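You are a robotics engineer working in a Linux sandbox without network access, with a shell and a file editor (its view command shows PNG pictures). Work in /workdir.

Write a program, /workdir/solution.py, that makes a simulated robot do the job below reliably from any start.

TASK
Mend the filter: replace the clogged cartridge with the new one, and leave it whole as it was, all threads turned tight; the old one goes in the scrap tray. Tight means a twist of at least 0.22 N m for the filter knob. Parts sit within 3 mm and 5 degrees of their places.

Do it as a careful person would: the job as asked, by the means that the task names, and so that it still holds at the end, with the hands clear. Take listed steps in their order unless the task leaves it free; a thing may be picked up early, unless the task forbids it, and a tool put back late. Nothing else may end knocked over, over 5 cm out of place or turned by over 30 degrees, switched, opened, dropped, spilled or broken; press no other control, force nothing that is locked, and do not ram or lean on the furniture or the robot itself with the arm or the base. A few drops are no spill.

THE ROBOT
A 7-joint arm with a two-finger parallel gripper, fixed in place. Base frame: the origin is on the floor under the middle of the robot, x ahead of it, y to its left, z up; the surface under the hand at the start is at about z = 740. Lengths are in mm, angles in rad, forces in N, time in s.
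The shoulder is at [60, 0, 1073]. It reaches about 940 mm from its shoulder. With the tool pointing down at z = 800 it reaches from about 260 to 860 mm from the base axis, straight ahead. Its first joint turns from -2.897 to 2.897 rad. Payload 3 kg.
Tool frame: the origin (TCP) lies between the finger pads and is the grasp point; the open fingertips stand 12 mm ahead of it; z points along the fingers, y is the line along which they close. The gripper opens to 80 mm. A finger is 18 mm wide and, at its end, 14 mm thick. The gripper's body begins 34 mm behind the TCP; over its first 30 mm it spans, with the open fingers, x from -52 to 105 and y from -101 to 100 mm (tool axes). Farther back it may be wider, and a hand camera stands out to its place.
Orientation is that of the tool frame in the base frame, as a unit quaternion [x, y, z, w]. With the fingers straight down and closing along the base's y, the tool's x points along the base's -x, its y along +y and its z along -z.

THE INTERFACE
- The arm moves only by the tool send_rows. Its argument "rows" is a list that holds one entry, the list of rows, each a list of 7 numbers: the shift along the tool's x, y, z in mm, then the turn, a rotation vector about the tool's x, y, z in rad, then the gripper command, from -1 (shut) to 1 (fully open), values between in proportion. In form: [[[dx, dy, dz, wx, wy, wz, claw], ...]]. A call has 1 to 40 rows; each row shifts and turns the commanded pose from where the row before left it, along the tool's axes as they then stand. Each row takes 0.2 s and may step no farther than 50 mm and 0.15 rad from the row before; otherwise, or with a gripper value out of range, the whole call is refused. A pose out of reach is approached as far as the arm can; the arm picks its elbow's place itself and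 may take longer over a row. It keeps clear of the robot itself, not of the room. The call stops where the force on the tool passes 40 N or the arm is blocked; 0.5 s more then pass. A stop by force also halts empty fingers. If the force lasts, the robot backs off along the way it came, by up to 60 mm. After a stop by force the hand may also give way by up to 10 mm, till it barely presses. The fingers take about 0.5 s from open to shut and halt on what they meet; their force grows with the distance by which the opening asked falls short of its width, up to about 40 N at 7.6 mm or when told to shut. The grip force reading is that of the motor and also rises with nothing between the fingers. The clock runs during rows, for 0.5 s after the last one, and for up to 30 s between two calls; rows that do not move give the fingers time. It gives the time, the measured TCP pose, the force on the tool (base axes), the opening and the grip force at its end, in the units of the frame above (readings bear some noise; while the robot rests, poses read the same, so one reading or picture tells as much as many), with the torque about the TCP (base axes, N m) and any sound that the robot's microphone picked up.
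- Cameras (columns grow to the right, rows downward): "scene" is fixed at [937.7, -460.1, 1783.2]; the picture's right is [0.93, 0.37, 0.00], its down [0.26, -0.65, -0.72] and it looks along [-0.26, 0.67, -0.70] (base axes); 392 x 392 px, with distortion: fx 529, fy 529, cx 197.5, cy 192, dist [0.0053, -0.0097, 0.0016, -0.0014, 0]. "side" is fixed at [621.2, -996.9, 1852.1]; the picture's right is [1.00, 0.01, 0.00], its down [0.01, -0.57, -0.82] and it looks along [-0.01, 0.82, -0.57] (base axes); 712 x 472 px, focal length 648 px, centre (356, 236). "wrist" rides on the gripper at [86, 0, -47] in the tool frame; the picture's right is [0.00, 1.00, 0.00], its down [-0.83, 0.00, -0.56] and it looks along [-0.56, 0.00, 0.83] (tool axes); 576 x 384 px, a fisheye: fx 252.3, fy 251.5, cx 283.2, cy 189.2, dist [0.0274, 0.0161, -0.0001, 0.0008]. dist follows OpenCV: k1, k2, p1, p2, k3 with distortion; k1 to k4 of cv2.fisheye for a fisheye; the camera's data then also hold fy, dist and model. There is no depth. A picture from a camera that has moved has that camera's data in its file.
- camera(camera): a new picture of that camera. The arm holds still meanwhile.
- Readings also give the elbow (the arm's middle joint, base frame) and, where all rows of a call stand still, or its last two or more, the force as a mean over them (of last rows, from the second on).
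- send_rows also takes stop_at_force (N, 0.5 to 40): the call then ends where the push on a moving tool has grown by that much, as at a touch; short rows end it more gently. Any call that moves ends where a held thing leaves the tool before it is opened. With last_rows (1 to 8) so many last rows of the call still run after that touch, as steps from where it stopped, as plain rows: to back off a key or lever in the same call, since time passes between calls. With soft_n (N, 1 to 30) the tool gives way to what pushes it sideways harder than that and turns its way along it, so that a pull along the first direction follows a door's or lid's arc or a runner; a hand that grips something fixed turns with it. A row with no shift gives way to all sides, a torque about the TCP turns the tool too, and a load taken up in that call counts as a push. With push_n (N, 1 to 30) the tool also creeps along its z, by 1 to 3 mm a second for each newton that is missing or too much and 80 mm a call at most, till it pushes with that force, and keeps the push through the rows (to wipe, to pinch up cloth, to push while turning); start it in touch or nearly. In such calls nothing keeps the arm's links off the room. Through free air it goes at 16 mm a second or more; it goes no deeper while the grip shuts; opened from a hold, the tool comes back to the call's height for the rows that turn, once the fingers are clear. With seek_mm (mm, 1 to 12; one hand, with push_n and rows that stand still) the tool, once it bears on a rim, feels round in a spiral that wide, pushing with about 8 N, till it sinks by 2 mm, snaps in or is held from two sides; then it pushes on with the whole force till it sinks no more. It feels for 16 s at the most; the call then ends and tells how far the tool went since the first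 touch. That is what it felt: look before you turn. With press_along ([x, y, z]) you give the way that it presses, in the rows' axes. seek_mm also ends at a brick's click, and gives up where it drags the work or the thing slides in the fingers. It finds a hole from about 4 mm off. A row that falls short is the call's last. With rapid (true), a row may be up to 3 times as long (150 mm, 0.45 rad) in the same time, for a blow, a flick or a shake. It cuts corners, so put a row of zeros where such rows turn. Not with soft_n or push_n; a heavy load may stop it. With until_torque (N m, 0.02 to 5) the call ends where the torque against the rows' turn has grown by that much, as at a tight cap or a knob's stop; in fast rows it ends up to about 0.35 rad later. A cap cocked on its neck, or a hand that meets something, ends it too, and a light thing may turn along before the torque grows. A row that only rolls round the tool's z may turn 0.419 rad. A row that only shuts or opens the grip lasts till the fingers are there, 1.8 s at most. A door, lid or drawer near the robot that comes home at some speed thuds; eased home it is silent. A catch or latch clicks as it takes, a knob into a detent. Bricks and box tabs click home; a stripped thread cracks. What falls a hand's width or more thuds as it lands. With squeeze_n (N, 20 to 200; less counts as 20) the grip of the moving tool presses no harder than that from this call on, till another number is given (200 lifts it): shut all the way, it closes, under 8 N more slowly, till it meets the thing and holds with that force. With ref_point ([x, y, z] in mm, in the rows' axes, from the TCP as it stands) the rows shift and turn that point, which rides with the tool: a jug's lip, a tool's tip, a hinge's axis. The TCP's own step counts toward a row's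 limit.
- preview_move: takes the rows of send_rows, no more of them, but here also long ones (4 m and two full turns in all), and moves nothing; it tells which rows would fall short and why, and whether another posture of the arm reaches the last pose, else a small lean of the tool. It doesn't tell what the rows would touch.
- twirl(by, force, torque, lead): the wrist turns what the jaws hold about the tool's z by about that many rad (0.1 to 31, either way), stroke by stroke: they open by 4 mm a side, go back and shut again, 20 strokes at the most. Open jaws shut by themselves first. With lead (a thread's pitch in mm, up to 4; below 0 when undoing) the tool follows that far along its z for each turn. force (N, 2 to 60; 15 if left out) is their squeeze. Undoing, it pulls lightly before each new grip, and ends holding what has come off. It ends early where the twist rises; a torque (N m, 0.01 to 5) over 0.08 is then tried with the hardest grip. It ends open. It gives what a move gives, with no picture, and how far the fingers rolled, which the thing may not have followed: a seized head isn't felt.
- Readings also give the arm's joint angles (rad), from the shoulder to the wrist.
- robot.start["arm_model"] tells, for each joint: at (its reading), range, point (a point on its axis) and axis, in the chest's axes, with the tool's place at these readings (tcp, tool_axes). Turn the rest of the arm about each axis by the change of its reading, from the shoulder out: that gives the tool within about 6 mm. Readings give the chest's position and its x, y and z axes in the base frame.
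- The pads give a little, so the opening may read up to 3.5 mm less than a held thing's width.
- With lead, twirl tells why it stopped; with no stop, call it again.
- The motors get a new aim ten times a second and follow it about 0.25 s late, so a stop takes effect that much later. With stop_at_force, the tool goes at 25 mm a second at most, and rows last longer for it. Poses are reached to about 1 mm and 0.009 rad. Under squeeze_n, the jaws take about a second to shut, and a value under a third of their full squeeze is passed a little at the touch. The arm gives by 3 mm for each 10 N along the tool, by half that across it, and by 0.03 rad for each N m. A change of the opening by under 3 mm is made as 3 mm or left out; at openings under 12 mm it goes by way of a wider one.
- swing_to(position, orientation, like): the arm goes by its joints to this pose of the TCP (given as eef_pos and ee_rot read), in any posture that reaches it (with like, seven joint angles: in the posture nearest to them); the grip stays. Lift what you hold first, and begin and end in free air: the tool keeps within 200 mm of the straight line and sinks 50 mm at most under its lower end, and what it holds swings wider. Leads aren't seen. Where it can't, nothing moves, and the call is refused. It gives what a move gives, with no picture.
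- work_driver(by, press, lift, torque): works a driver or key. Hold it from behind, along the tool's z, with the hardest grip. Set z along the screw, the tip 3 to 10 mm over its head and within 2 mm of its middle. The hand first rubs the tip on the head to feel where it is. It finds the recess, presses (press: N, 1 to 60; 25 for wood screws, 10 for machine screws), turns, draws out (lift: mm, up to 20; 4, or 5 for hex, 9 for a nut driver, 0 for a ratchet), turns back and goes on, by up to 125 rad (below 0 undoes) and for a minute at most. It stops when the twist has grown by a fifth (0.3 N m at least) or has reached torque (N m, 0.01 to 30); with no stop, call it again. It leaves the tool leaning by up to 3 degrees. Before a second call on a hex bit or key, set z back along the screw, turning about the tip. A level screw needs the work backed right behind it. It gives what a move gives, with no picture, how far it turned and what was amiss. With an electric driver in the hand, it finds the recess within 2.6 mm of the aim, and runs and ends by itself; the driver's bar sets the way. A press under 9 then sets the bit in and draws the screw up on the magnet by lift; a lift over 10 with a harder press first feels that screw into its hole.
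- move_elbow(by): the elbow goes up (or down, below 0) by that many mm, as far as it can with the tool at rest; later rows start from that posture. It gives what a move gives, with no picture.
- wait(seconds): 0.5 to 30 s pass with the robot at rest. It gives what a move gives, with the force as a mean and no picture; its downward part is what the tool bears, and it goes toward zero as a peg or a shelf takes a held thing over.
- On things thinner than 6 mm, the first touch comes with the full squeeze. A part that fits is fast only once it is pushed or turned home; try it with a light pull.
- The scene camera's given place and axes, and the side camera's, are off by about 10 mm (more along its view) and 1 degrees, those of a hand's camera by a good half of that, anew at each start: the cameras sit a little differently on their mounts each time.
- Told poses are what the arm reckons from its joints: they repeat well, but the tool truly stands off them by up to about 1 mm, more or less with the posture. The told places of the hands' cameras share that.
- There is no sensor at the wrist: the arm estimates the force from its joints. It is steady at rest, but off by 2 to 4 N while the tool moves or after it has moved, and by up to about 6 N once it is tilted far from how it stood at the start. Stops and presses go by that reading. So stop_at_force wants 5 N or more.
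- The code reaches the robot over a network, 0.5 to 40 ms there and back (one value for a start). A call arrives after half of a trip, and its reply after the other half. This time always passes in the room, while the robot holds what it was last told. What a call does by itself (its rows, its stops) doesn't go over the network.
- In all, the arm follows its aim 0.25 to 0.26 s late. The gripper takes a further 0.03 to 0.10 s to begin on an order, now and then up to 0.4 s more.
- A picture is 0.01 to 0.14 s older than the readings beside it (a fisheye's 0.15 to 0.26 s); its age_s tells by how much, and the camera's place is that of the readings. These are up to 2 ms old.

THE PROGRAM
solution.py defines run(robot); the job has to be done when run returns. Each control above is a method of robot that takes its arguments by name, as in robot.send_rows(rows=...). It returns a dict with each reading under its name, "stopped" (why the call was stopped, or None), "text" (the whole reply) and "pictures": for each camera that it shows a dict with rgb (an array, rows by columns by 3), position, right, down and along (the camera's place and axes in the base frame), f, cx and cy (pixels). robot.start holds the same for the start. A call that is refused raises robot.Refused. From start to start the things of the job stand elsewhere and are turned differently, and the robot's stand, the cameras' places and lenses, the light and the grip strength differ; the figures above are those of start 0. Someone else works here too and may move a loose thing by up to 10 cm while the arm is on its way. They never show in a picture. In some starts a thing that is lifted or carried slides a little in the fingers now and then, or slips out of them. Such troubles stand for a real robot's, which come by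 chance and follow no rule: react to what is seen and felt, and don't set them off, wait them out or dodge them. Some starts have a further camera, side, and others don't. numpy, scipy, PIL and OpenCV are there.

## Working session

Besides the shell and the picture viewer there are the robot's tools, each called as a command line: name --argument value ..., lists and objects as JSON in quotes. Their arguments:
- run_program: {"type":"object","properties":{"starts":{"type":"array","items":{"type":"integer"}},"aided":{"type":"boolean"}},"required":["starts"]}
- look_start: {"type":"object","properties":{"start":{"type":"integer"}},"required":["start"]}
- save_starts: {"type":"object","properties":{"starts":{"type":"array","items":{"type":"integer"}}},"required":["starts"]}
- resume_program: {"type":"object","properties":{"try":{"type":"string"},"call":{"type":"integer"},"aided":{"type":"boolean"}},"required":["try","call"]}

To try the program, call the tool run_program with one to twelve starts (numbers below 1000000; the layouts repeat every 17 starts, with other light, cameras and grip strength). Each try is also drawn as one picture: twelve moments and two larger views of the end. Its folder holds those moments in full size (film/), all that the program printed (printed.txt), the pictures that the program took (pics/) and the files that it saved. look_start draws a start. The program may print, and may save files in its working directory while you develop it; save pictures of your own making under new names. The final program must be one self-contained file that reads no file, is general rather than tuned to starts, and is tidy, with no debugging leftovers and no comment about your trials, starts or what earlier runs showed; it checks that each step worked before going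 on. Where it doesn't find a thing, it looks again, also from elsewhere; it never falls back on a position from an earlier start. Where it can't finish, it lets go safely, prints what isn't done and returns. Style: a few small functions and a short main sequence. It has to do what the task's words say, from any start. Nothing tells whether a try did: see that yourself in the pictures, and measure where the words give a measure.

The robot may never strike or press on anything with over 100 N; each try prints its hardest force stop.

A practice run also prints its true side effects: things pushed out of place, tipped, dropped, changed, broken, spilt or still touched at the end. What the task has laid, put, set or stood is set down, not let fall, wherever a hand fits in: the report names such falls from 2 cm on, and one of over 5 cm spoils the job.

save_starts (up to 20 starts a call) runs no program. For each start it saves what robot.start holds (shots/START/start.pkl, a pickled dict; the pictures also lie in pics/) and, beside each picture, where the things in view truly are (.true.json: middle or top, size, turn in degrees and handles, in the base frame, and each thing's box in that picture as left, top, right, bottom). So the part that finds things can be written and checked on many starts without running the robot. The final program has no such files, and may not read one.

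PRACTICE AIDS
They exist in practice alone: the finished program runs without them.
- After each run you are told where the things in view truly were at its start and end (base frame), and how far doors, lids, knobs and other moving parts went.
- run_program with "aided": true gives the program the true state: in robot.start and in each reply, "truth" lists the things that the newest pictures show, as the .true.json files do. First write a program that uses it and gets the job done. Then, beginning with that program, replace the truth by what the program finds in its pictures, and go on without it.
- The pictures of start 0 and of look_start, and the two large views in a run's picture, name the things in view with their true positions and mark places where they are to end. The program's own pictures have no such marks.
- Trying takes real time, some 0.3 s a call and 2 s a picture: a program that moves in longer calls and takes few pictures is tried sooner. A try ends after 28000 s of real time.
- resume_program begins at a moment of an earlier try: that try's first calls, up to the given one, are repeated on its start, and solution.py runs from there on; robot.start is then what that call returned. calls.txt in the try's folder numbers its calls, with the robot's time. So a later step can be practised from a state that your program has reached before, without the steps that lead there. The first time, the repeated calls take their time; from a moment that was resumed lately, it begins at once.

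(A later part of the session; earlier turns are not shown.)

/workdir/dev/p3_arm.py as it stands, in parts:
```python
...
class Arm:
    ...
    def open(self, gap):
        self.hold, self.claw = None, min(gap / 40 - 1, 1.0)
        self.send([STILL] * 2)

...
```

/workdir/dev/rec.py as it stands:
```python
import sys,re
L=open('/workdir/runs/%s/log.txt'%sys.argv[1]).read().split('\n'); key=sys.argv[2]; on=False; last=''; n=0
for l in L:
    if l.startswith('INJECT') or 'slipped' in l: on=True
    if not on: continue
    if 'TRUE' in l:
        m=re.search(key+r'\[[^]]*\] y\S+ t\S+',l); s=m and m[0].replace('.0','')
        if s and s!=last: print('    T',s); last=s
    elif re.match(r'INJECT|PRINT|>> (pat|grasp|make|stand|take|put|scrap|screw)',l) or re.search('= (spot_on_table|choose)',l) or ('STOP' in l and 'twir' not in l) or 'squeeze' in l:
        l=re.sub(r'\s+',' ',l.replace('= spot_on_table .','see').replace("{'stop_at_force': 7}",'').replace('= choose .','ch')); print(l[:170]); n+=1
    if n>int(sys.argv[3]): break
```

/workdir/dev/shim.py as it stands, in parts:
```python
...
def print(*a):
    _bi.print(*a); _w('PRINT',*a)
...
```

```bash
cd /workdir/runs && sed -n '372,416p' 020_start2/log.txt | cut -c1-260
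```

```text
  #204 send 11r [ -0.3   0.1 -91.8] c-1.00  t598.8 [609.5, -435.9, 1008.3] F [1.4, -1.0, -17.5] Tz 0.05 gap 35.6  
  #205 camera wrist
     TRUE N[611.0, -436.0, 927.0] y-177.0 t1 H[611.0, -437.0, 932.0] y-58.0 t1 K[610.0, -436.0, 1003.0] y141.0 t1 O[513.0, -147.0, 793.0] y-90.0 t0 T[508.0, -151.0, 752.0] y-74.0 t0
  #206 send 18r [169.8   0.3 -39.9] c-1.00  t603.0 [476.7, -330.4, 1048.1] F [2.8, -2.5, -16.6] Tz -0.03 gap 35.6  
  #207 camera wrist
     TRUE N[478.0, -331.0, 967.0] y-177.0 t1 H[478.0, -331.0, 972.0] y-58.0 t1 K[477.0, -330.0, 1043.0] y142.0 t1 O[513.0, -147.0, 793.0] y-90.0 t0 T[508.0, -151.0, 752.0] y-74.0 t0
  #208 send 20r [-144.6  137.4    0.3] c-1.00  t607.6 [672.3, -289.3, 1048.4] F [0.2, -0.9, -16.4] Tz -0.09 gap 35.6  
  #209 camera wrist
     TRUE N[673.0, -289.0, 967.0] y-163.0 t0 H[673.0, -290.0, 972.0] y-44.0 t0 K[672.0, -289.0, 1043.0] y156.0 t0 O[513.0, -147.0, 793.0] y-90.0 t0 T[508.0, -151.0, 752.0] y-74.0 t0
  #210 send 30r [ -16.7 -318.8    0.3] c-1.00  t614.1 [488.7, -554.2, 1048.0] F [1.1, -0.1, -16.8] Tz -0.07 gap 35.6  
  #211 camera wrist
     TRUE N[491.0, -555.0, 967.0] y169.0 t1 H[490.0, -555.0, 971.0] y-72.0 t1 K[489.0, -554.0, 1042.0] y128.0 t1 O[513.0, -147.0, 793.0] y-90.0 t0
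  #212 send 29r [111.5 277.8   0.1] c-1.00  t620.5 [583.0, -267.8, 1048.0] F [0.9, -2.2, -16.5] Tz 0.0 gap 35.6  
  #213 camera wrist
     TRUE N[584.0, -267.0, 966.0] y-166.0 t0 H[583.0, -268.0, 971.0] y-47.0 t0 K[583.0, -268.0, 1042.0] y153.0 t0 O[513.0, -147.0, 793.0] y-90.0 t0 T[508.0, -151.0, 752.0] y-74.0 t0
  #214 send 23r [   1.9 -228.     0.4] c-1.00  t625.7 [440.4, -448.2, 1048.2] F [1.5, -0.5, -17.4] Tz -0.04 gap 35.6  
  #215 camera wrist
     TRUE N[442.0, -448.0, 966.0] y172.0 t0 H[442.0, -449.0, 971.0] y-69.0 t0 K[441.0, -448.0, 1042.0] y131.0 t0 O[513.0, -147.0, 793.0] y-90.0 t0 T[508.0, -151.0, 752.0] y-74.0 t0
  #216 send 24r [225.4  92.1   0.2] c-1.00  t631.0 [343.0, -224.0, 1048.0] F [1.3, -3.4, -16.2] Tz -0.02 gap 35.6  
  #217 camera wrist
     TRUE N[344.0, -224.0, 966.0] y-177.0 t0 H[344.0, -225.0, 971.0] y-58.0 t0 K[344.0, -224.0, 1042.0] y142.0 t0 O[513.0, -147.0, 793.0] y-90.0 t0 T[508.0, -151.0, 752.0] y-74.0 t0
  #218 send 32r [-262.2  211.7   -0.7] c-1.00  t638.0 [674.1, -144.2, 1047.7] F [1.5, -0.7, -16.7] Tz -0.03 gap 35.6  
  #219 camera wrist
     TRUE N[675.0, -143.0, 966.0] y-150.0 t1 H[675.0, -144.0, 971.0] y-31.0 t1 K[674.0, -144.0, 1042.0] y169.0 t1 O[513.0, -147.0, 793.0] y-90.0 t0 T[508.0, -151.0, 752.0] y-74.0 t0
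  #220 send 40r [ -14.6 -468.4   -2.1] c-1.00  t646.5 [433.0, -558.6, 1049.4] F [3.0, 0.0, -16.8] Tz 0.0 gap 35.6  
  #221 send 14r [ -63.6 -115.2   -0.2] c-1.00  t649.9 [366.4, -672.7, 1050.0] F [2.2, 0.7, -16.4] Tz 0.08 gap 35.6  
  #222 camera wrist
     TRUE N[368.0, -673.0, 968.0] y156.0 t0 H[367.0, -674.0, 973.0] y-85.0 t0 K[367.0, -673.0, 1044.0] y115.0 t0 O[513.0, -147.0, 793.0] y-90.0 t0
  #223 send 40r [206.4 414.    0.1] c-1.00  t658.4 [513.7, -223.0, 1048.9] F [0.3, -1.1, -17.2] Tz 0.09 gap 35.6  
  #224 send 14r [ -1.3 129.9   0.4] c-1.00  t661.7 [555.1, -99.6, 1048.6] F [1.2, -2.4, -16.6] Tz -0.06 gap 35.6  
  #225 camera wrist
     TRUE N[556.0, -99.0, 966.0] y-150.0 t0 H[556.0, -100.0, 971.0] y-31.0 t0 K[555.0, -100.0, 1042.0] y169.0 t0 O[513.0, -147.0, 793.0] y-90.0 t0 T[508.0, -151.0, 752.0] y-74.0 t0
  #226 send 40r [   4.6 -442.     1.5] c-1.00  t670.2 [270.8, -460.5, 1047.1] F [2.7, 0.5, -15.9] Tz -0.09 gap 35.6  
  #227 send 2r [0. 0. 0.] c-1.00  t671.1 [270.9, -460.5, 1047.1] F [2.7, 0.4, -16.0] Tz -0.1 gap 35.6  
  #228 camera wrist
     TRUE N[272.0, -461.0, 965.0] y157.0 t0 H[272.0, -461.0, 970.0] y-84.0 t0 K[271.0, -461.0, 1041.0] y115.0 t0 O[513.0, -147.0, 793.0] y-90.0 t0
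PRINT Trying to screw the knob on: the filter is not to be seen
>> free_hand .
>> park .
   = free_spot . knob -> [ 413.47 -434.98  740.  ] 
   = choose . knob . -> (Pose([ 413.  -434.5  756.3] yaw-az 10 tilt -0)) 
   = low_way . Pose([ 413.  -434.5  756.3] yaw-az 10 tilt -0) -> 131 131 131 131 127 107 89 81 81 81 31 31 
  #229 send 40r [-63.4 128.1 275.7] c-1.00  t675.9 [295.2, -462.9, 895.6] F [0.5, -0.6, -1.1] Tz -0.03 gap 36.4 STOP stopped in row 21: the force on the tool passed its limit at 45 N (the readings are from after the stop) stops so far: 1, the hardest at 45 N
PRINT Trying to screw the knob on: the arm fell short of a pose (stopped in row 21: the force on the tool passed its limit at 45 N (the readings are from after the stop); the commanded pose is now the measured one)
>> free_hand .
```

View /workdir/runs/020_start2/film.png

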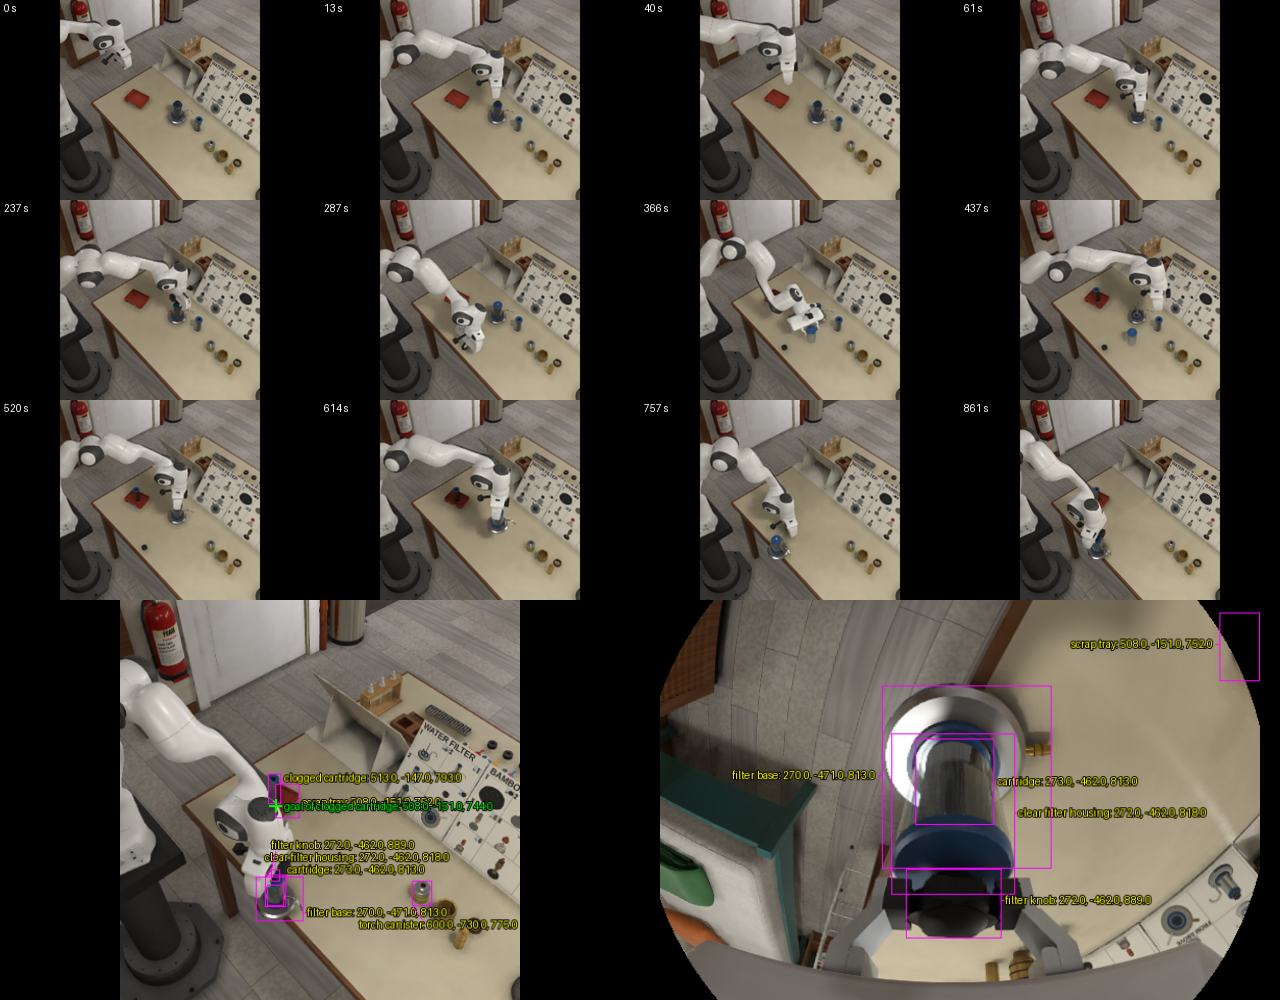

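```bash
cd /workdir/runs && sed -n '346,372p' 020_start2/log.txt | cut -c1-300
```

```text
>> screw_on . knob
>> put_on . knob
  #192 send 4r [ 3.1 -0.  -6.6] c0.48  t580.6 [603.7, -431.4, 1007.8] F [0.9, -2.5, -0.8] Tz 0.01 gap 58.7  
  #193 send 8r [-7.7  0.9 -2.3] c0.48  t582.8 [611.6, -436.9, 1008.8] F [0.9, -0.9, -1.1] Tz -0.1 gap 58.7  
  #194 camera wrist
     TRUE N[611.0, -435.0, 813.0] y-177.0 t0 H[610.0, -436.0, 818.0] y-58.0 t0 K[610.0, -435.0, 889.0] y142.0 t0 O[513.0, -147.0, 793.0] y-90.0 t0 T[508.0, -151.0, 752.0] y-74.0 t0
   = spot_on_rod . knob . -> ([ 609.9  -435.53  900.  ],[0. 0. 1.]) 
   = spot_tray . [ 511.41 -147.01  765.  ] 220 -> None 
  #195 send 2r [0. 0. 0.] c0.48  t583.8 [611.5, -436.9, 1008.7] F [1.0, -1.0, -1.0] Tz -0.1 gap 58.7  
   = choose . knob . -> (Pose([ 609.9 -435.5  894. ] yaw-az 0 tilt 0),Hold(knob [-0.  0. -6.] tilt 0 turn 0)) 
  #196 send 12r [ 1.9  0.1 58.7] c0.48 {'stop_at_force': 7} t587.0 [610.3, -435.5, 950.0] F [2.7, -0.7, 0.5] Tz -0.02 gap 58.7  
  #197 send 4r [ 0.3 -0.3 -0. ] c0.48  t588.3 [610.3, -435.5, 950.2] F [2.7, -0.7, 0.5] Tz -0.02 gap 58.7  
  #198 camera wrist
     TRUE N[611.0, -435.0, 813.0] y-177.0 t0 H[610.0, -436.0, 818.0] y-58.0 t0 K[610.0, -435.0, 889.0] y142.0 t0 O[513.0, -147.0, 793.0] y-90.0 t0 T[508.0, -151.0, 752.0] y-74.0 t0
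   = spot_on_rod . knob . -> ([ 610.05 -435.39  900.  ],[0. 0. 1.]) 
  #199 send 4r [ 0.3 -0.  21.2] c0.48  t589.7 [609.9, -435.4, 928.8] F [1.7, -0.5, 0.1] Tz -0.06 gap 58.7  
  #200 send 12r [-0.1  0.1 34.8] c0.48 {'stop_at_force': 7} t592.6 [609.8, -435.1, 894.0] F [1.9, -0.4, 2.3] Tz -0.03 gap 58.7  
>> grasp . knob
  #201 send 2r [0. 0. 0.] c-1.00 {'squeeze_n': 30} t594.3 [609.6, -434.9, 894.3] F [1.3, -0.1, 1.1] Tz -0.06 gap 35.6  
>> put_on_rod .
   = choose . knob . -> (Pose([ 609.5 -435.   894.3] yaw-az 0 tilt -0)) 
   = low_way . Pose([ 609.5 -435.   894.3] yaw-az 0 tilt -0) -> 177 177 
  #202 send 6r [  0.1  -0.1 -23. ] c-1.00  t596.0 [609.5, -435.2, 916.2] F [1.1, -1.9, -16.8] Tz -0.04 gap 35.6  
  #203 camera wrist
     TRUE N[611.0, -435.0, 835.0] y-177.0 t0 H[610.0, -436.0, 840.0] y-58.0 t0 K[610.0, -435.0, 911.0] y142.0 t0 O[513.0, -147.0, 793.0] y-90.0 t0 T[508.0, -151.0, 752.0] y-74.0 t0
   = check_hold . . -> None offset [-0.64 -0.   -5.7 ] tilt -0.3
  #204 send 11r [ -0.3   0.1 -91.8] c-1.00  t598.8 [609.5, -435.9, 1008.3] F [1.4, -1.0, -17.5] Tz 0.05 gap 35.6  
```

```bash
cd /workdir/runs && sed -n '312,346p' 020_start2/log.txt | cut -c1-420
```

```text
  #170 send 40r [-83.6   0.3 176.9] c0.48 {'stop_at_force': 7} t540.9 [310.7, -472.1, 812.4] F [1.4, -1.4, 0.6] Tz 0.28 gap 59.0  
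  #171 send 4r [ 0.3 -0.1  0.6] c0.48  t542.2 [310.1, -472.8, 812.3] F [1.6, -1.0, -0.1] Tz 0.26 gap 59.0  
  #172 camera wrist
     TRUE N[611.0, -435.0, 813.0] y-177.0 t0 H[610.0, -436.0, 818.0] y-58.0 t0 K[311.0, -474.0, 751.0] y-175.0 t0 O[513.0, -147.0, 793.0] y-90.0 t0 T[508.0, -151.0, 752.0] y-74.0 t0
   = spot_on_table . knob . -> ([ 312.54 -473.85  762.  ],[0. 0. 1.]) 
  #173 send 4r [-11.3  -1.   18.2] c0.48  t543.6 [312.2, -473.6, 791.0] F [0.5, -2.6, 0.8] Tz 0.04 gap 59.0  
  #174 send 12r [-15.2  -0.2  31.5] c0.48 {'stop_at_force': 7} t546.5 [313.6, -473.9, 756.4] F [2.5, -1.2, 1.2] Tz 0.05 gap 59.0  
>> grasp . knob
  #175 send 2r [0. 0. 0.] c-1.00 {'squeeze_n': 30} t548.2 [313.6, -473.8, 756.6] F [2.4, -1.0, 1.1] Tz 0.06 gap 36.7  
>> put_on_rod .
   = choose . knob . -> (Pose([ 610.6 -435.4  894.6] yaw-az 50 tilt -25)) 
   = low_way . Pose([ 610.6 -435.4  894.6] yaw-az 50 tilt -25) -> 53 53 45 32 32 32 32 32 32 32 57 57 71 128 128 142 142 164 164 178 178 178 178 
  #176 send 40r [-144.    17.4 -205.2] c-1.00  t556.8 [529.1, -445.1, 882.2] F [0.8, -1.0, 0.3] Tz 0.02 gap 36.7  
  #177 send 16r [-59.3  -3.2 -66.2] c-1.00  t560.5 [610.7, -434.5, 917.6] F [1.6, -1.6, -0.8] Tz 0.09 gap 36.7  
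  #178 camera wrist
     TRUE N[611.0, -435.0, 813.0] y-177.0 t0 H[610.0, -436.0, 818.0] y-58.0 t0 K[609.0, -435.0, 912.0] y-162.0 t0 O[513.0, -147.0, 793.0] y-90.0 t0 T[508.0, -151.0, 752.0] y-74.0 t0
   = check_hold . . -> None offset [ 3.23 -0.   -4.46] tilt -24.8
  #179 send 11r [ 37.5  -0.1 -82.3] c-1.00  t563.2 [611.0, -434.0, 1008.3] F [0.4, -1.9, -0.9] Tz 0.07 gap 36.7  
  #180 send 13r [ 1.  -1.7  0.7] c-1.00  t566.4 [609.3, -435.7, 1007.9] F [2.2, -0.3, -2.1] Tz -0.07 gap 36.7  
  #181 camera wrist
     TRUE N[611.0, -435.0, 813.0] y-177.0 t0 H[610.0, -436.0, 818.0] y-58.0 t0 K[610.0, -436.0, 1002.0] y149.0 t25 O[513.0, -147.0, 793.0] y-90.0 t0 T[508.0, -151.0, 752.0] y-74.0 t0
   = find_filter . . -> None [ 609.52 -435.51  872.  ]
  #182 send 11r [-19.    0.4  92.7] c-1.00  t569.1 [610.3, -435.8, 912.9] F [1.3, -1.5, 1.1] Tz -0.02 gap 36.4  
  #183 send 9r [-10.4  -0.2  22. ] c-1.00 {'stop_at_force': 7} t571.6 [611.4, -436.4, 894.0] F [0.9, -1.5, 0.9] Tz 0.05 gap 35.6 STOP stopped in row 9: touch 
  #184 send 2r [0. 0. 0.] c0.48  t572.9 [610.9, -435.7, 894.1] F [1.1, -1.4, 0.7] Tz -0.05 gap 58.7  
  #185 send 5r [ 18.9   0.1 -40.8] c0.48  t574.4 [611.1, -436.4, 939.4] F [0.0, -1.9, -0.8] Tz -0.03 gap 58.7  
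  #186 send 6r [ 28.8   0.1 -62.2] c0.48  t575.3 [609.6, -434.9, 973.1] F [0.8, -1.4, -0.7] Tz -0.01 gap 58.7  out of reach, approached as far as the arm can: row 2 (row 2: the arm is stretched; short by 12.0 mm and 0.0 rad)
  #187 send 5r [ 12.8  -0.2 -32.6] c0.48  t576.0 [607.7, -434.5, 981.7] F [1.8, -2.1, -1.4] Tz -0.02 gap 58.7  out of reach, approached as far as the arm can: row 1 (row 1: the arm is stretched; short by 10.0 mm and 0.0 rad)
  #188 send 4r [  7.6   0.7 -25.5] c0.48  t576.8 [607.4, -434.2, 985.8] F [0.1, -1.5, -1.2] Tz 0.01 gap 58.7  out of reach, approached as far as the arm can: row 1 (row 1: the arm is stretched; short by 23.0 mm and 0.0 rad)
PRINT Trying to screw the knob on: the arm fell short of a pose (out of reach)
>> free_hand .
  #189 send 4r [  9.3   0.1 -20.2] c0.48  t577.7 [606.1, -432.0, 996.4] F [2.2, -1.7, -0.6] Tz 0.06 gap 58.7  out of reach, approached as far as the arm can: row 1 (row 1: the arm is stretched; short by 12.0 mm and 0.0 rad)
  #190 send 4r [  2.7  -0.9 -11.5] c0.48  t578.4 [605.3, -432.3, 998.8] F [2.1, -1.8, -1.8] Tz 0.08 gap 58.7  out of reach, approached as far as the arm can: row 1 (row 1: the arm is stretched; short by 9.0 mm and 0.0 rad)
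  #191 send 4r [ 1.3 -0.2 -9.5] c0.48  t579.1 [605.1, -432.5, 1000.7] F [1.2, -2.0, -0.1] Tz 0.07 gap 58.7  out of reach, approached as far as the arm can: row 1 (row 1: the arm is stretched; short by 8.0 mm and 0.0 rad)
>> screw_on . knob
```

```bash
cd /workdir/dev; python rec.py 020_start13 K 200 | grep -v "^ #.*squeeze" | sed -n '/screw_on/,$p' | head -60 | cut -c1-150; echo; grep -B8 -m1 "out of reach)" ../runs/020_start12/log.txt | cut -c1-250; echo; python rec.py 020_start3 N 8
```

```text
>> screw_on . knob
>> put_on . knob
 see knob . -> ([601.49 241.33 762. ],[0. 0. 1.]) 
 ch knob . -> (Pose([601.5 241.3 756. ] yaw-az -20 tilt 0),Hold(knob [-0. 0. -6.] tilt 0 turn 0)) 
 see knob . -> None 
 see knob . -> ([601.33 241.3 762. ],[0. 0. 1.]) 
 ch knob . -> (Pose([601.3 241.3 756. ] yaw-az -20 tilt 0),Hold(knob [-0. -0. -6.] tilt 0 turn 0)) 
 see knob . -> None 
 see knob . -> ([601.32 241.26 762. ],[0. 0. 1.]) 
 ch knob . -> (Pose([601.3 241.3 756. ] yaw-az -20 tilt 0),Hold(knob [-0. 0. -6.] tilt 0 turn 0)) 
 see knob . -> None 
 see knob . -> ([601.23 241.4 762. ],[0. 0. 1.]) 
 ch knob . -> (Pose([601.2 241.4 756. ] yaw-az -20 tilt 0),Hold(knob [-0. 0. -6.] tilt 0 turn 0)) 
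 see knob . -> None 
 see knob . -> ([601.39 241.5 762. ],[0. 0. 1.]) 
PRINT Trying to screw the knob on: the knob does not stay in view
>> screw_on . knob
>> put_on . knob
 see knob . -> ([600. 241.59 762. ],[0. 0. 0.]) 
 see knob . -> ([600.43 241.74 762. ],[0. 0. 0.]) 
>> pat . knob
 ch knob . -> (Pose([600.4 241.7 756. ] yaw-az -20 tilt 0),Hold(knob [-0. 0. -6.] tilt 0 turn 0)) 
 #267 send 20r [-0.1 -0.2 38.8] c-1.00 t754.5 [600.1, 243.1, 785.5] F [0.5, -1.7, 0.2] Tz -0.07 gap 0.0 STOP stopped in row 18: touch hardest press of
 #268 send 6r [-0.3 -1.4 10.5] c-1.00 t755.7 [599.9, 242.6, 785.5] F [-1.0, -0.8, 0.7] Tz -0.04 gap 0.0 STOP stopped in row 3: touch hardest press of 
    T K[600, 242, 754] y-167 t40
 see knob . -> ([601.54 240.83 762. ],[0. 0. 1.]) 
 ch knob . -> (Pose([601.5 240.8 756. ] yaw-az -20 tilt 0),Hold(knob [-0. -0. -6.] tilt 0 turn 0)) 
 see knob . -> None 
 see knob . -> ([601.5 240.78 762. ],[0. 0. 1.]) 
 ch knob . -> (Pose([601.5 240.8 756. ] yaw-az -20 tilt 0),Hold(knob [-0. 0. -6.] tilt 0 turn 0)) 
 see knob . -> None 
 see knob . -> ([601.54 240.66 762. ],[0. 0. 1.]) 
 ch knob . -> (Pose([601.5 240.7 756. ] yaw-az -20 tilt 0),Hold(knob [-0. -0. -6.] tilt 0 turn 0)) 
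 see knob . -> None 
 see knob . -> ([601.32 240.6 762. ],[0. 0. 1.]) 
 ch knob . -> (Pose([601.3 240.6 756. ] yaw-az -20 tilt 0),Hold(knob [-0. 0. -6.] tilt 0 turn 0)) 
 see knob . -> None 
 see knob . -> ([601.5 240.85 762. ],[0. 0. 1.]) 
PRINT Trying to screw the knob on: the knob does not stay in view
>> make_room . knob
>> screw_on . knob
>> put_on . knob
 see knob . -> ([600.09 240.38 762. ],[0. 0. 0.]) 
 see knob . -> ([601.07 241.42 762. ],[0. 0. 0.]) 
>> pat . knob
 ch knob . -> (Pose([601.1 241.4 756. ] yaw-az -10 tilt -5),Hold(knob [ 0.5 0. -6. ] tilt -5 turn 0)) 
 #312 send 20r [-3.9 -0.3 39.1] c-1.00 t856.0 [602.4, 243.1, 785.1] F [-1.7, -2.1, 0.2] Tz 0.03 gap 0.0 STOP stopped in row 18: touch hardest press of
 #313 send 6r [-0.2 -1.3 10.2] c-1.00 t857.2 [602.3, 242.0, 785.1] F [0.1, -2.5, -1.5] Tz -0.04 gap 0.0 STOP stopped in row 4: touch hardest press of 
    T K[601, 241, 754] y-167 t40
 see knob . -> ([601.82 239.41 762. ],[0. 0. 1.]) 
 ch knob . -> (Pose([601.8 239.4 756. ] yaw-az -20 tilt 0),Hold(knob [-0. 0. -6.] tilt 0 turn 0)) 
 see knob . -> None 
 see knob . -> ([601.81 239.39 762. ],[0. 0. 1.]) 
 ch knob . -> (Pose([601.8 239.4 756. ] yaw-az -30 tilt 0),Hold(knob [-0. -0. -6.] tilt 0 turn 0)) 
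 see knob . -> None 
 see knob . -> ([602.09 239.55 762. ],[0. 0. 1.]) 
 ch knob . -> (Pose([602.1 239.6 756. ] yaw-az -20 tilt 0),Hold(knob [-0. -0. -6.] tilt 0 turn 0)) 
 see knob . -> None 
 see knob . -> ([601.93 239.45 762. ],[0. 0. 1.]) 
 ch knob . -> (Pose([601.9 239.4 756. ] yaw-az -30 tilt -5),Hold(knob [ 0.5 0. -6. ] tilt -5 turn 0)) 

  #72 send 2r [0. 0. 0.] c1.00  t297.1 [399.0, 345.9, 930.3] F [-0.6, 0.8, 2.9] Tz 0.12 gap 79.9  
  #73 send 6r [  0.3  -0.2 -77.7] c1.00  t298.8 [398.8, 346.4, 1008.7] F [-0.1, -0.8, 1.2] Tz 0.04 gap 79.9  
  #74 send 33r [  4.5  54.7 -19.8] c1.00  t305.9 [334.2, 293.9, 1008.0] F [0.8, 0.2, 2.2] Tz 0.1 gap 79.9  
  #75 send 36r [-89.2  -0.6 155.2] c1.00 {'stop_at_force': 7} t313.6 [333.6, 293.9, 828.6] F [-0.2, -1.8, 0.7] Tz 0.03 gap 79.9  
  #76 send 4r [ 0.8 -0.3 -0. ] c1.00  t315.0 [334.6, 294.2, 829.6] F [1.6, -1.5, 0.8] Tz 0.15 gap 79.9  
  #77 send 4r [-13.2  -0.6  21.9] c1.00  t315.7 [334.2, 295.7, 816.4] F [0.6, -0.8, 1.3] Tz 0.07 gap 79.9  out of reach, approached as far as the arm can: row 1 (row 1: joint 6 at its end (1 is at the shoulder); short by 13.0 mm and 0.0 rad)
  #78 send 4r [-6.9  0.9 10.4] c1.00  t316.4 [334.2, 295.7, 814.5] F [0.5, -0.6, 1.6] Tz 0.19 gap 79.9  out of reach, approached as far as the arm can: row 1 (row 1: joint 6 at its end (1 is at the shoulder); short by 10.0 mm and 0.0 rad)
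  #79 send 4r [-5.9  0.8  8.7] c1.00  t317.1 [334.2, 296.0, 812.6] F [0.2, -1.0, 1.9] Tz 0.21 gap 79.9  out of reach, approached as far as the arm can: row 1 (row 1: joint 6 at its end (1 is at the shoulder); short by 9.0 mm and 0.017 rad)
PRINT Trying to take the housing off: the arm fell short of a pose (out of reach)

INJECT drop new cartridge 1 at [805.3 122.7 973.7] bottom 141.79871790898233
PRINT Trying to fit the new cartridge: the new cartridge slipped out of the fingers
>> put_on . new cartridge
    T N[898, 81, 761] y-124 t90
 see new cartridge . -> ([935.29 53.99 762. ],[ 0.83 -0.55 -0. ]) 
 see new cartridge . -> ([935.68 53.45 762. ],[ 0.83 -0.56 -0. ]) 
PRINT Trying to fit the new cartridge: there is no room for the hand with the new cartridge
>> make_room . new cartridge
>> put_on . new cartridge
 see new cartridge . -> ([935.36 53.17 762. ],[ 0.83 -0.56 -0. ]) 
```

```bash
cd /workdir/dev; python rec.py 020_start15 H 200 | grep -v "^ #.*squeeze" | sed -n '/put_on . housing/,$p' | head -34 | cut -c1-150;  grep -B6 -m1 "is not to be seen" ../runs/020_start15/log.txt | cut -c1-250
```

```text
>> put_on . housing
 see housing . -> ([787.29 21.61 848. ],[0. 0. 1.]) 
 ch housing . -> (Pose([787.3 21.6 840. ] yaw-az 0 tilt 0),Hold(housing [-0. 0. -8.] tilt 0 turn 0)) 
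    T H[724, 111, 769] y-138 t90
 see housing . -> None 
 see housing . -> None 
 see housing . -> None 
 see housing . -> None 
 see housing . -> None 
 see housing . -> None 
 see housing . -> None 
 see housing . -> None 
 see housing . -> None 
 see housing . -> None 
 see housing . -> None 
 see housing . -> ([706.2 139.13 848. ],[0. 0. 1.]) 
 ch housing . -> (Pose([706.2 139.1 840. ] yaw-az 0 tilt 0),Hold(housing [-0. 0. -8.] tilt 0 turn 0)) 
 see housing . -> None 
 see housing . -> None 
 see housing . -> None 
 see housing . -> None 
 see housing . -> None 
 see housing . -> None 
 see housing . -> None 
 see housing . -> None 
 see housing . -> None 
 see housing . -> ([748.12 141.05 848. ],[0. 0. 1.]) 
 ch housing . -> (Pose([748.1 141. 840. ] yaw-az 30 tilt 0),Hold(housing [-0. 0. -8.] tilt 0 turn 0)) 
 see housing . -> ([789.13 258.5 848. ],[0. 0. 1.]) 
 ch housing . -> (Pose([789.1 258.5 840. ] yaw-az 60 tilt 0),Hold(housing [-0. 0. -8.] tilt 0 turn 0)) 
 see housing . -> None 
 see housing . -> None 
 see housing . -> None 
 see housing . -> None 
  #205 send 19r [  12.4 -445.8    0.4] c1.00  t571.8 [629.2, -41.2, 1048.5] F [0.9, -0.7, 0.4] Tz -0.04 gap 80.0  
  #206 camera wrist
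     TRUE N[774.0, 229.0, 813.0] y57.0 t0 H[724.0, 111.0, 769.0] y-138.0 t90 K[675.0, 89.0, 751.0] y-54.0 t0 O[560.0, 364.0, 793.0] y-37.0 t0
   = spot_on_rod . housing . -> None 
   = spot_on_table . housing . -> None 
   = spot_tray . [557.48 361.74 765.  ] 220 -> rim[561.7 355.  765. ] 
PRINT Trying to put the housing on: the housing is not to be seen
```

```bash
cd /workdir/runs; sed -n '/>> put_on . housing/,$p' 020_start15/log.txt | head -16 | cut -c1-220
```

```text
>> put_on . housing
  #123 send 10r [  26.1 -207.1    0.4] c0.65  t412.7 [786.8, 21.2, 1006.8] F [1.4, 0.1, -0.1] Tz 0.06 gap 66.0  
  #124 camera wrist
     TRUE N[774.0, 229.0, 813.0] y57.0 t0 H[787.0, 21.0, 794.0] y-51.0 t0 K[675.0, 89.0, 751.0] y-54.0 t0 O[560.0, 364.0, 793.0] y-37.0 t0
   = spot_on_table . housing . -> ([787.29  21.61 848.  ],[0. 0. 1.]) 
   = spot_tray . [559.26 362.99 765.  ] 220 -> None 
  #125 send 2r [0. 0. 0.] c1.00  t414.1 [786.8, 21.3, 1006.8] F [1.4, 0.0, -0.1] Tz 0.06 gap 80.0  
   = choose . housing . -> (Pose([787.3  21.6 840. ] yaw-az 0 tilt 0),Hold(housing [-0.  0. -8.] tilt 0 turn 0)) 
  #126 send 22r [ -0.7   0.1 108.8] c1.00 {'stop_at_force': 7} t419.3 [786.6, 22.1, 898.9] F [0.8, -0.1, 0.2] Tz 0.02 gap 80.0  
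  #127 send 4r [-0.7 -0.5  0.9] c1.00  t420.6 [786.7, 21.2, 898.4] F [1.0, 0.2, -0.5] Tz 0.1 gap 80.0  
  #128 camera wrist
     TRUE N[774.0, 229.0, 813.0] y57.0 t0 H[724.0, 111.0, 769.0] y-138.0 t90 K[675.0, 89.0, 751.0] y-54.0 t0 O[560.0, 364.0, 793.0] y-37.0 t0 T[556.0, 360.0, 752.0] y-51.0 t0
   = spot_on_table . housing . -> None 
  #129 send 7r [  -0.3    0.3 -109.6] c1.00  t422.6 [786.9, 21.2, 1008.5] F [1.7, 0.3, -0.5] Tz 0.05 gap 80.0  
  #130 camera wrist
     TRUE N[774.0, 229.0, 813.0] y57.0 t0 H[724.0, 111.0, 769.0] y-138.0 t90 K[675.0, 89.0, 751.0] y-54.0 t0 O[560.0, 364.0, 793.0] y-37.0 t0
```

```bash
cd /workdir/dev; cat > mov.py <<'EOF'
import sys,glob,re,numpy as np
for d in sorted(sum([glob.glob('/workdir/runs/%s*'%a) for a in sys.argv[1:]],[])):
    last={}; shut=0; held=False
    for l in open(d+'/log.txt'):
        m=re.match(r'\s+#(\d+) ',l)
        if m: n=int(m[1])
        if ' c-1.00' in l or 'twir' in l: shut=n
        if 'TRUE' in l:
            for k,p,t in re.findall(r'(\w)\[([^]]*)\] y\S+ t(\S+)',l):
                p=np.array(eval(p))
                if k in last and last[k][1]>shut+1 and np.linalg.norm(p-last[k][0])>12: print(d[14:],k,last[k],'->',p,t,n)
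                last[k]=(p,n)
EOF
python mov.py 013 014 017 019 020
```

```text
014_start20 H (array([ 225., -324.,   29.]), 60) -> [ 510. -583.   29.] 90 62
014_start20 H (array([ 510., -583.,   29.]), 62) -> [ 666. -725.   29.] 90 64
014_start20 H (array([ 666., -725.,   29.]), 64) -> [ 677. -735.   29.] 90 66
014_start6 H (array([ 791., -106.,  794.]), 112) -> [ 898. -103.  794.] 0 116
017_start18 K (array([285., 408., 751.]), 160) -> [294. 459. 751.] 0 164
020_start15 H (array([787.,  21., 794.]), 124) -> [724. 111. 769.] 90 128
```

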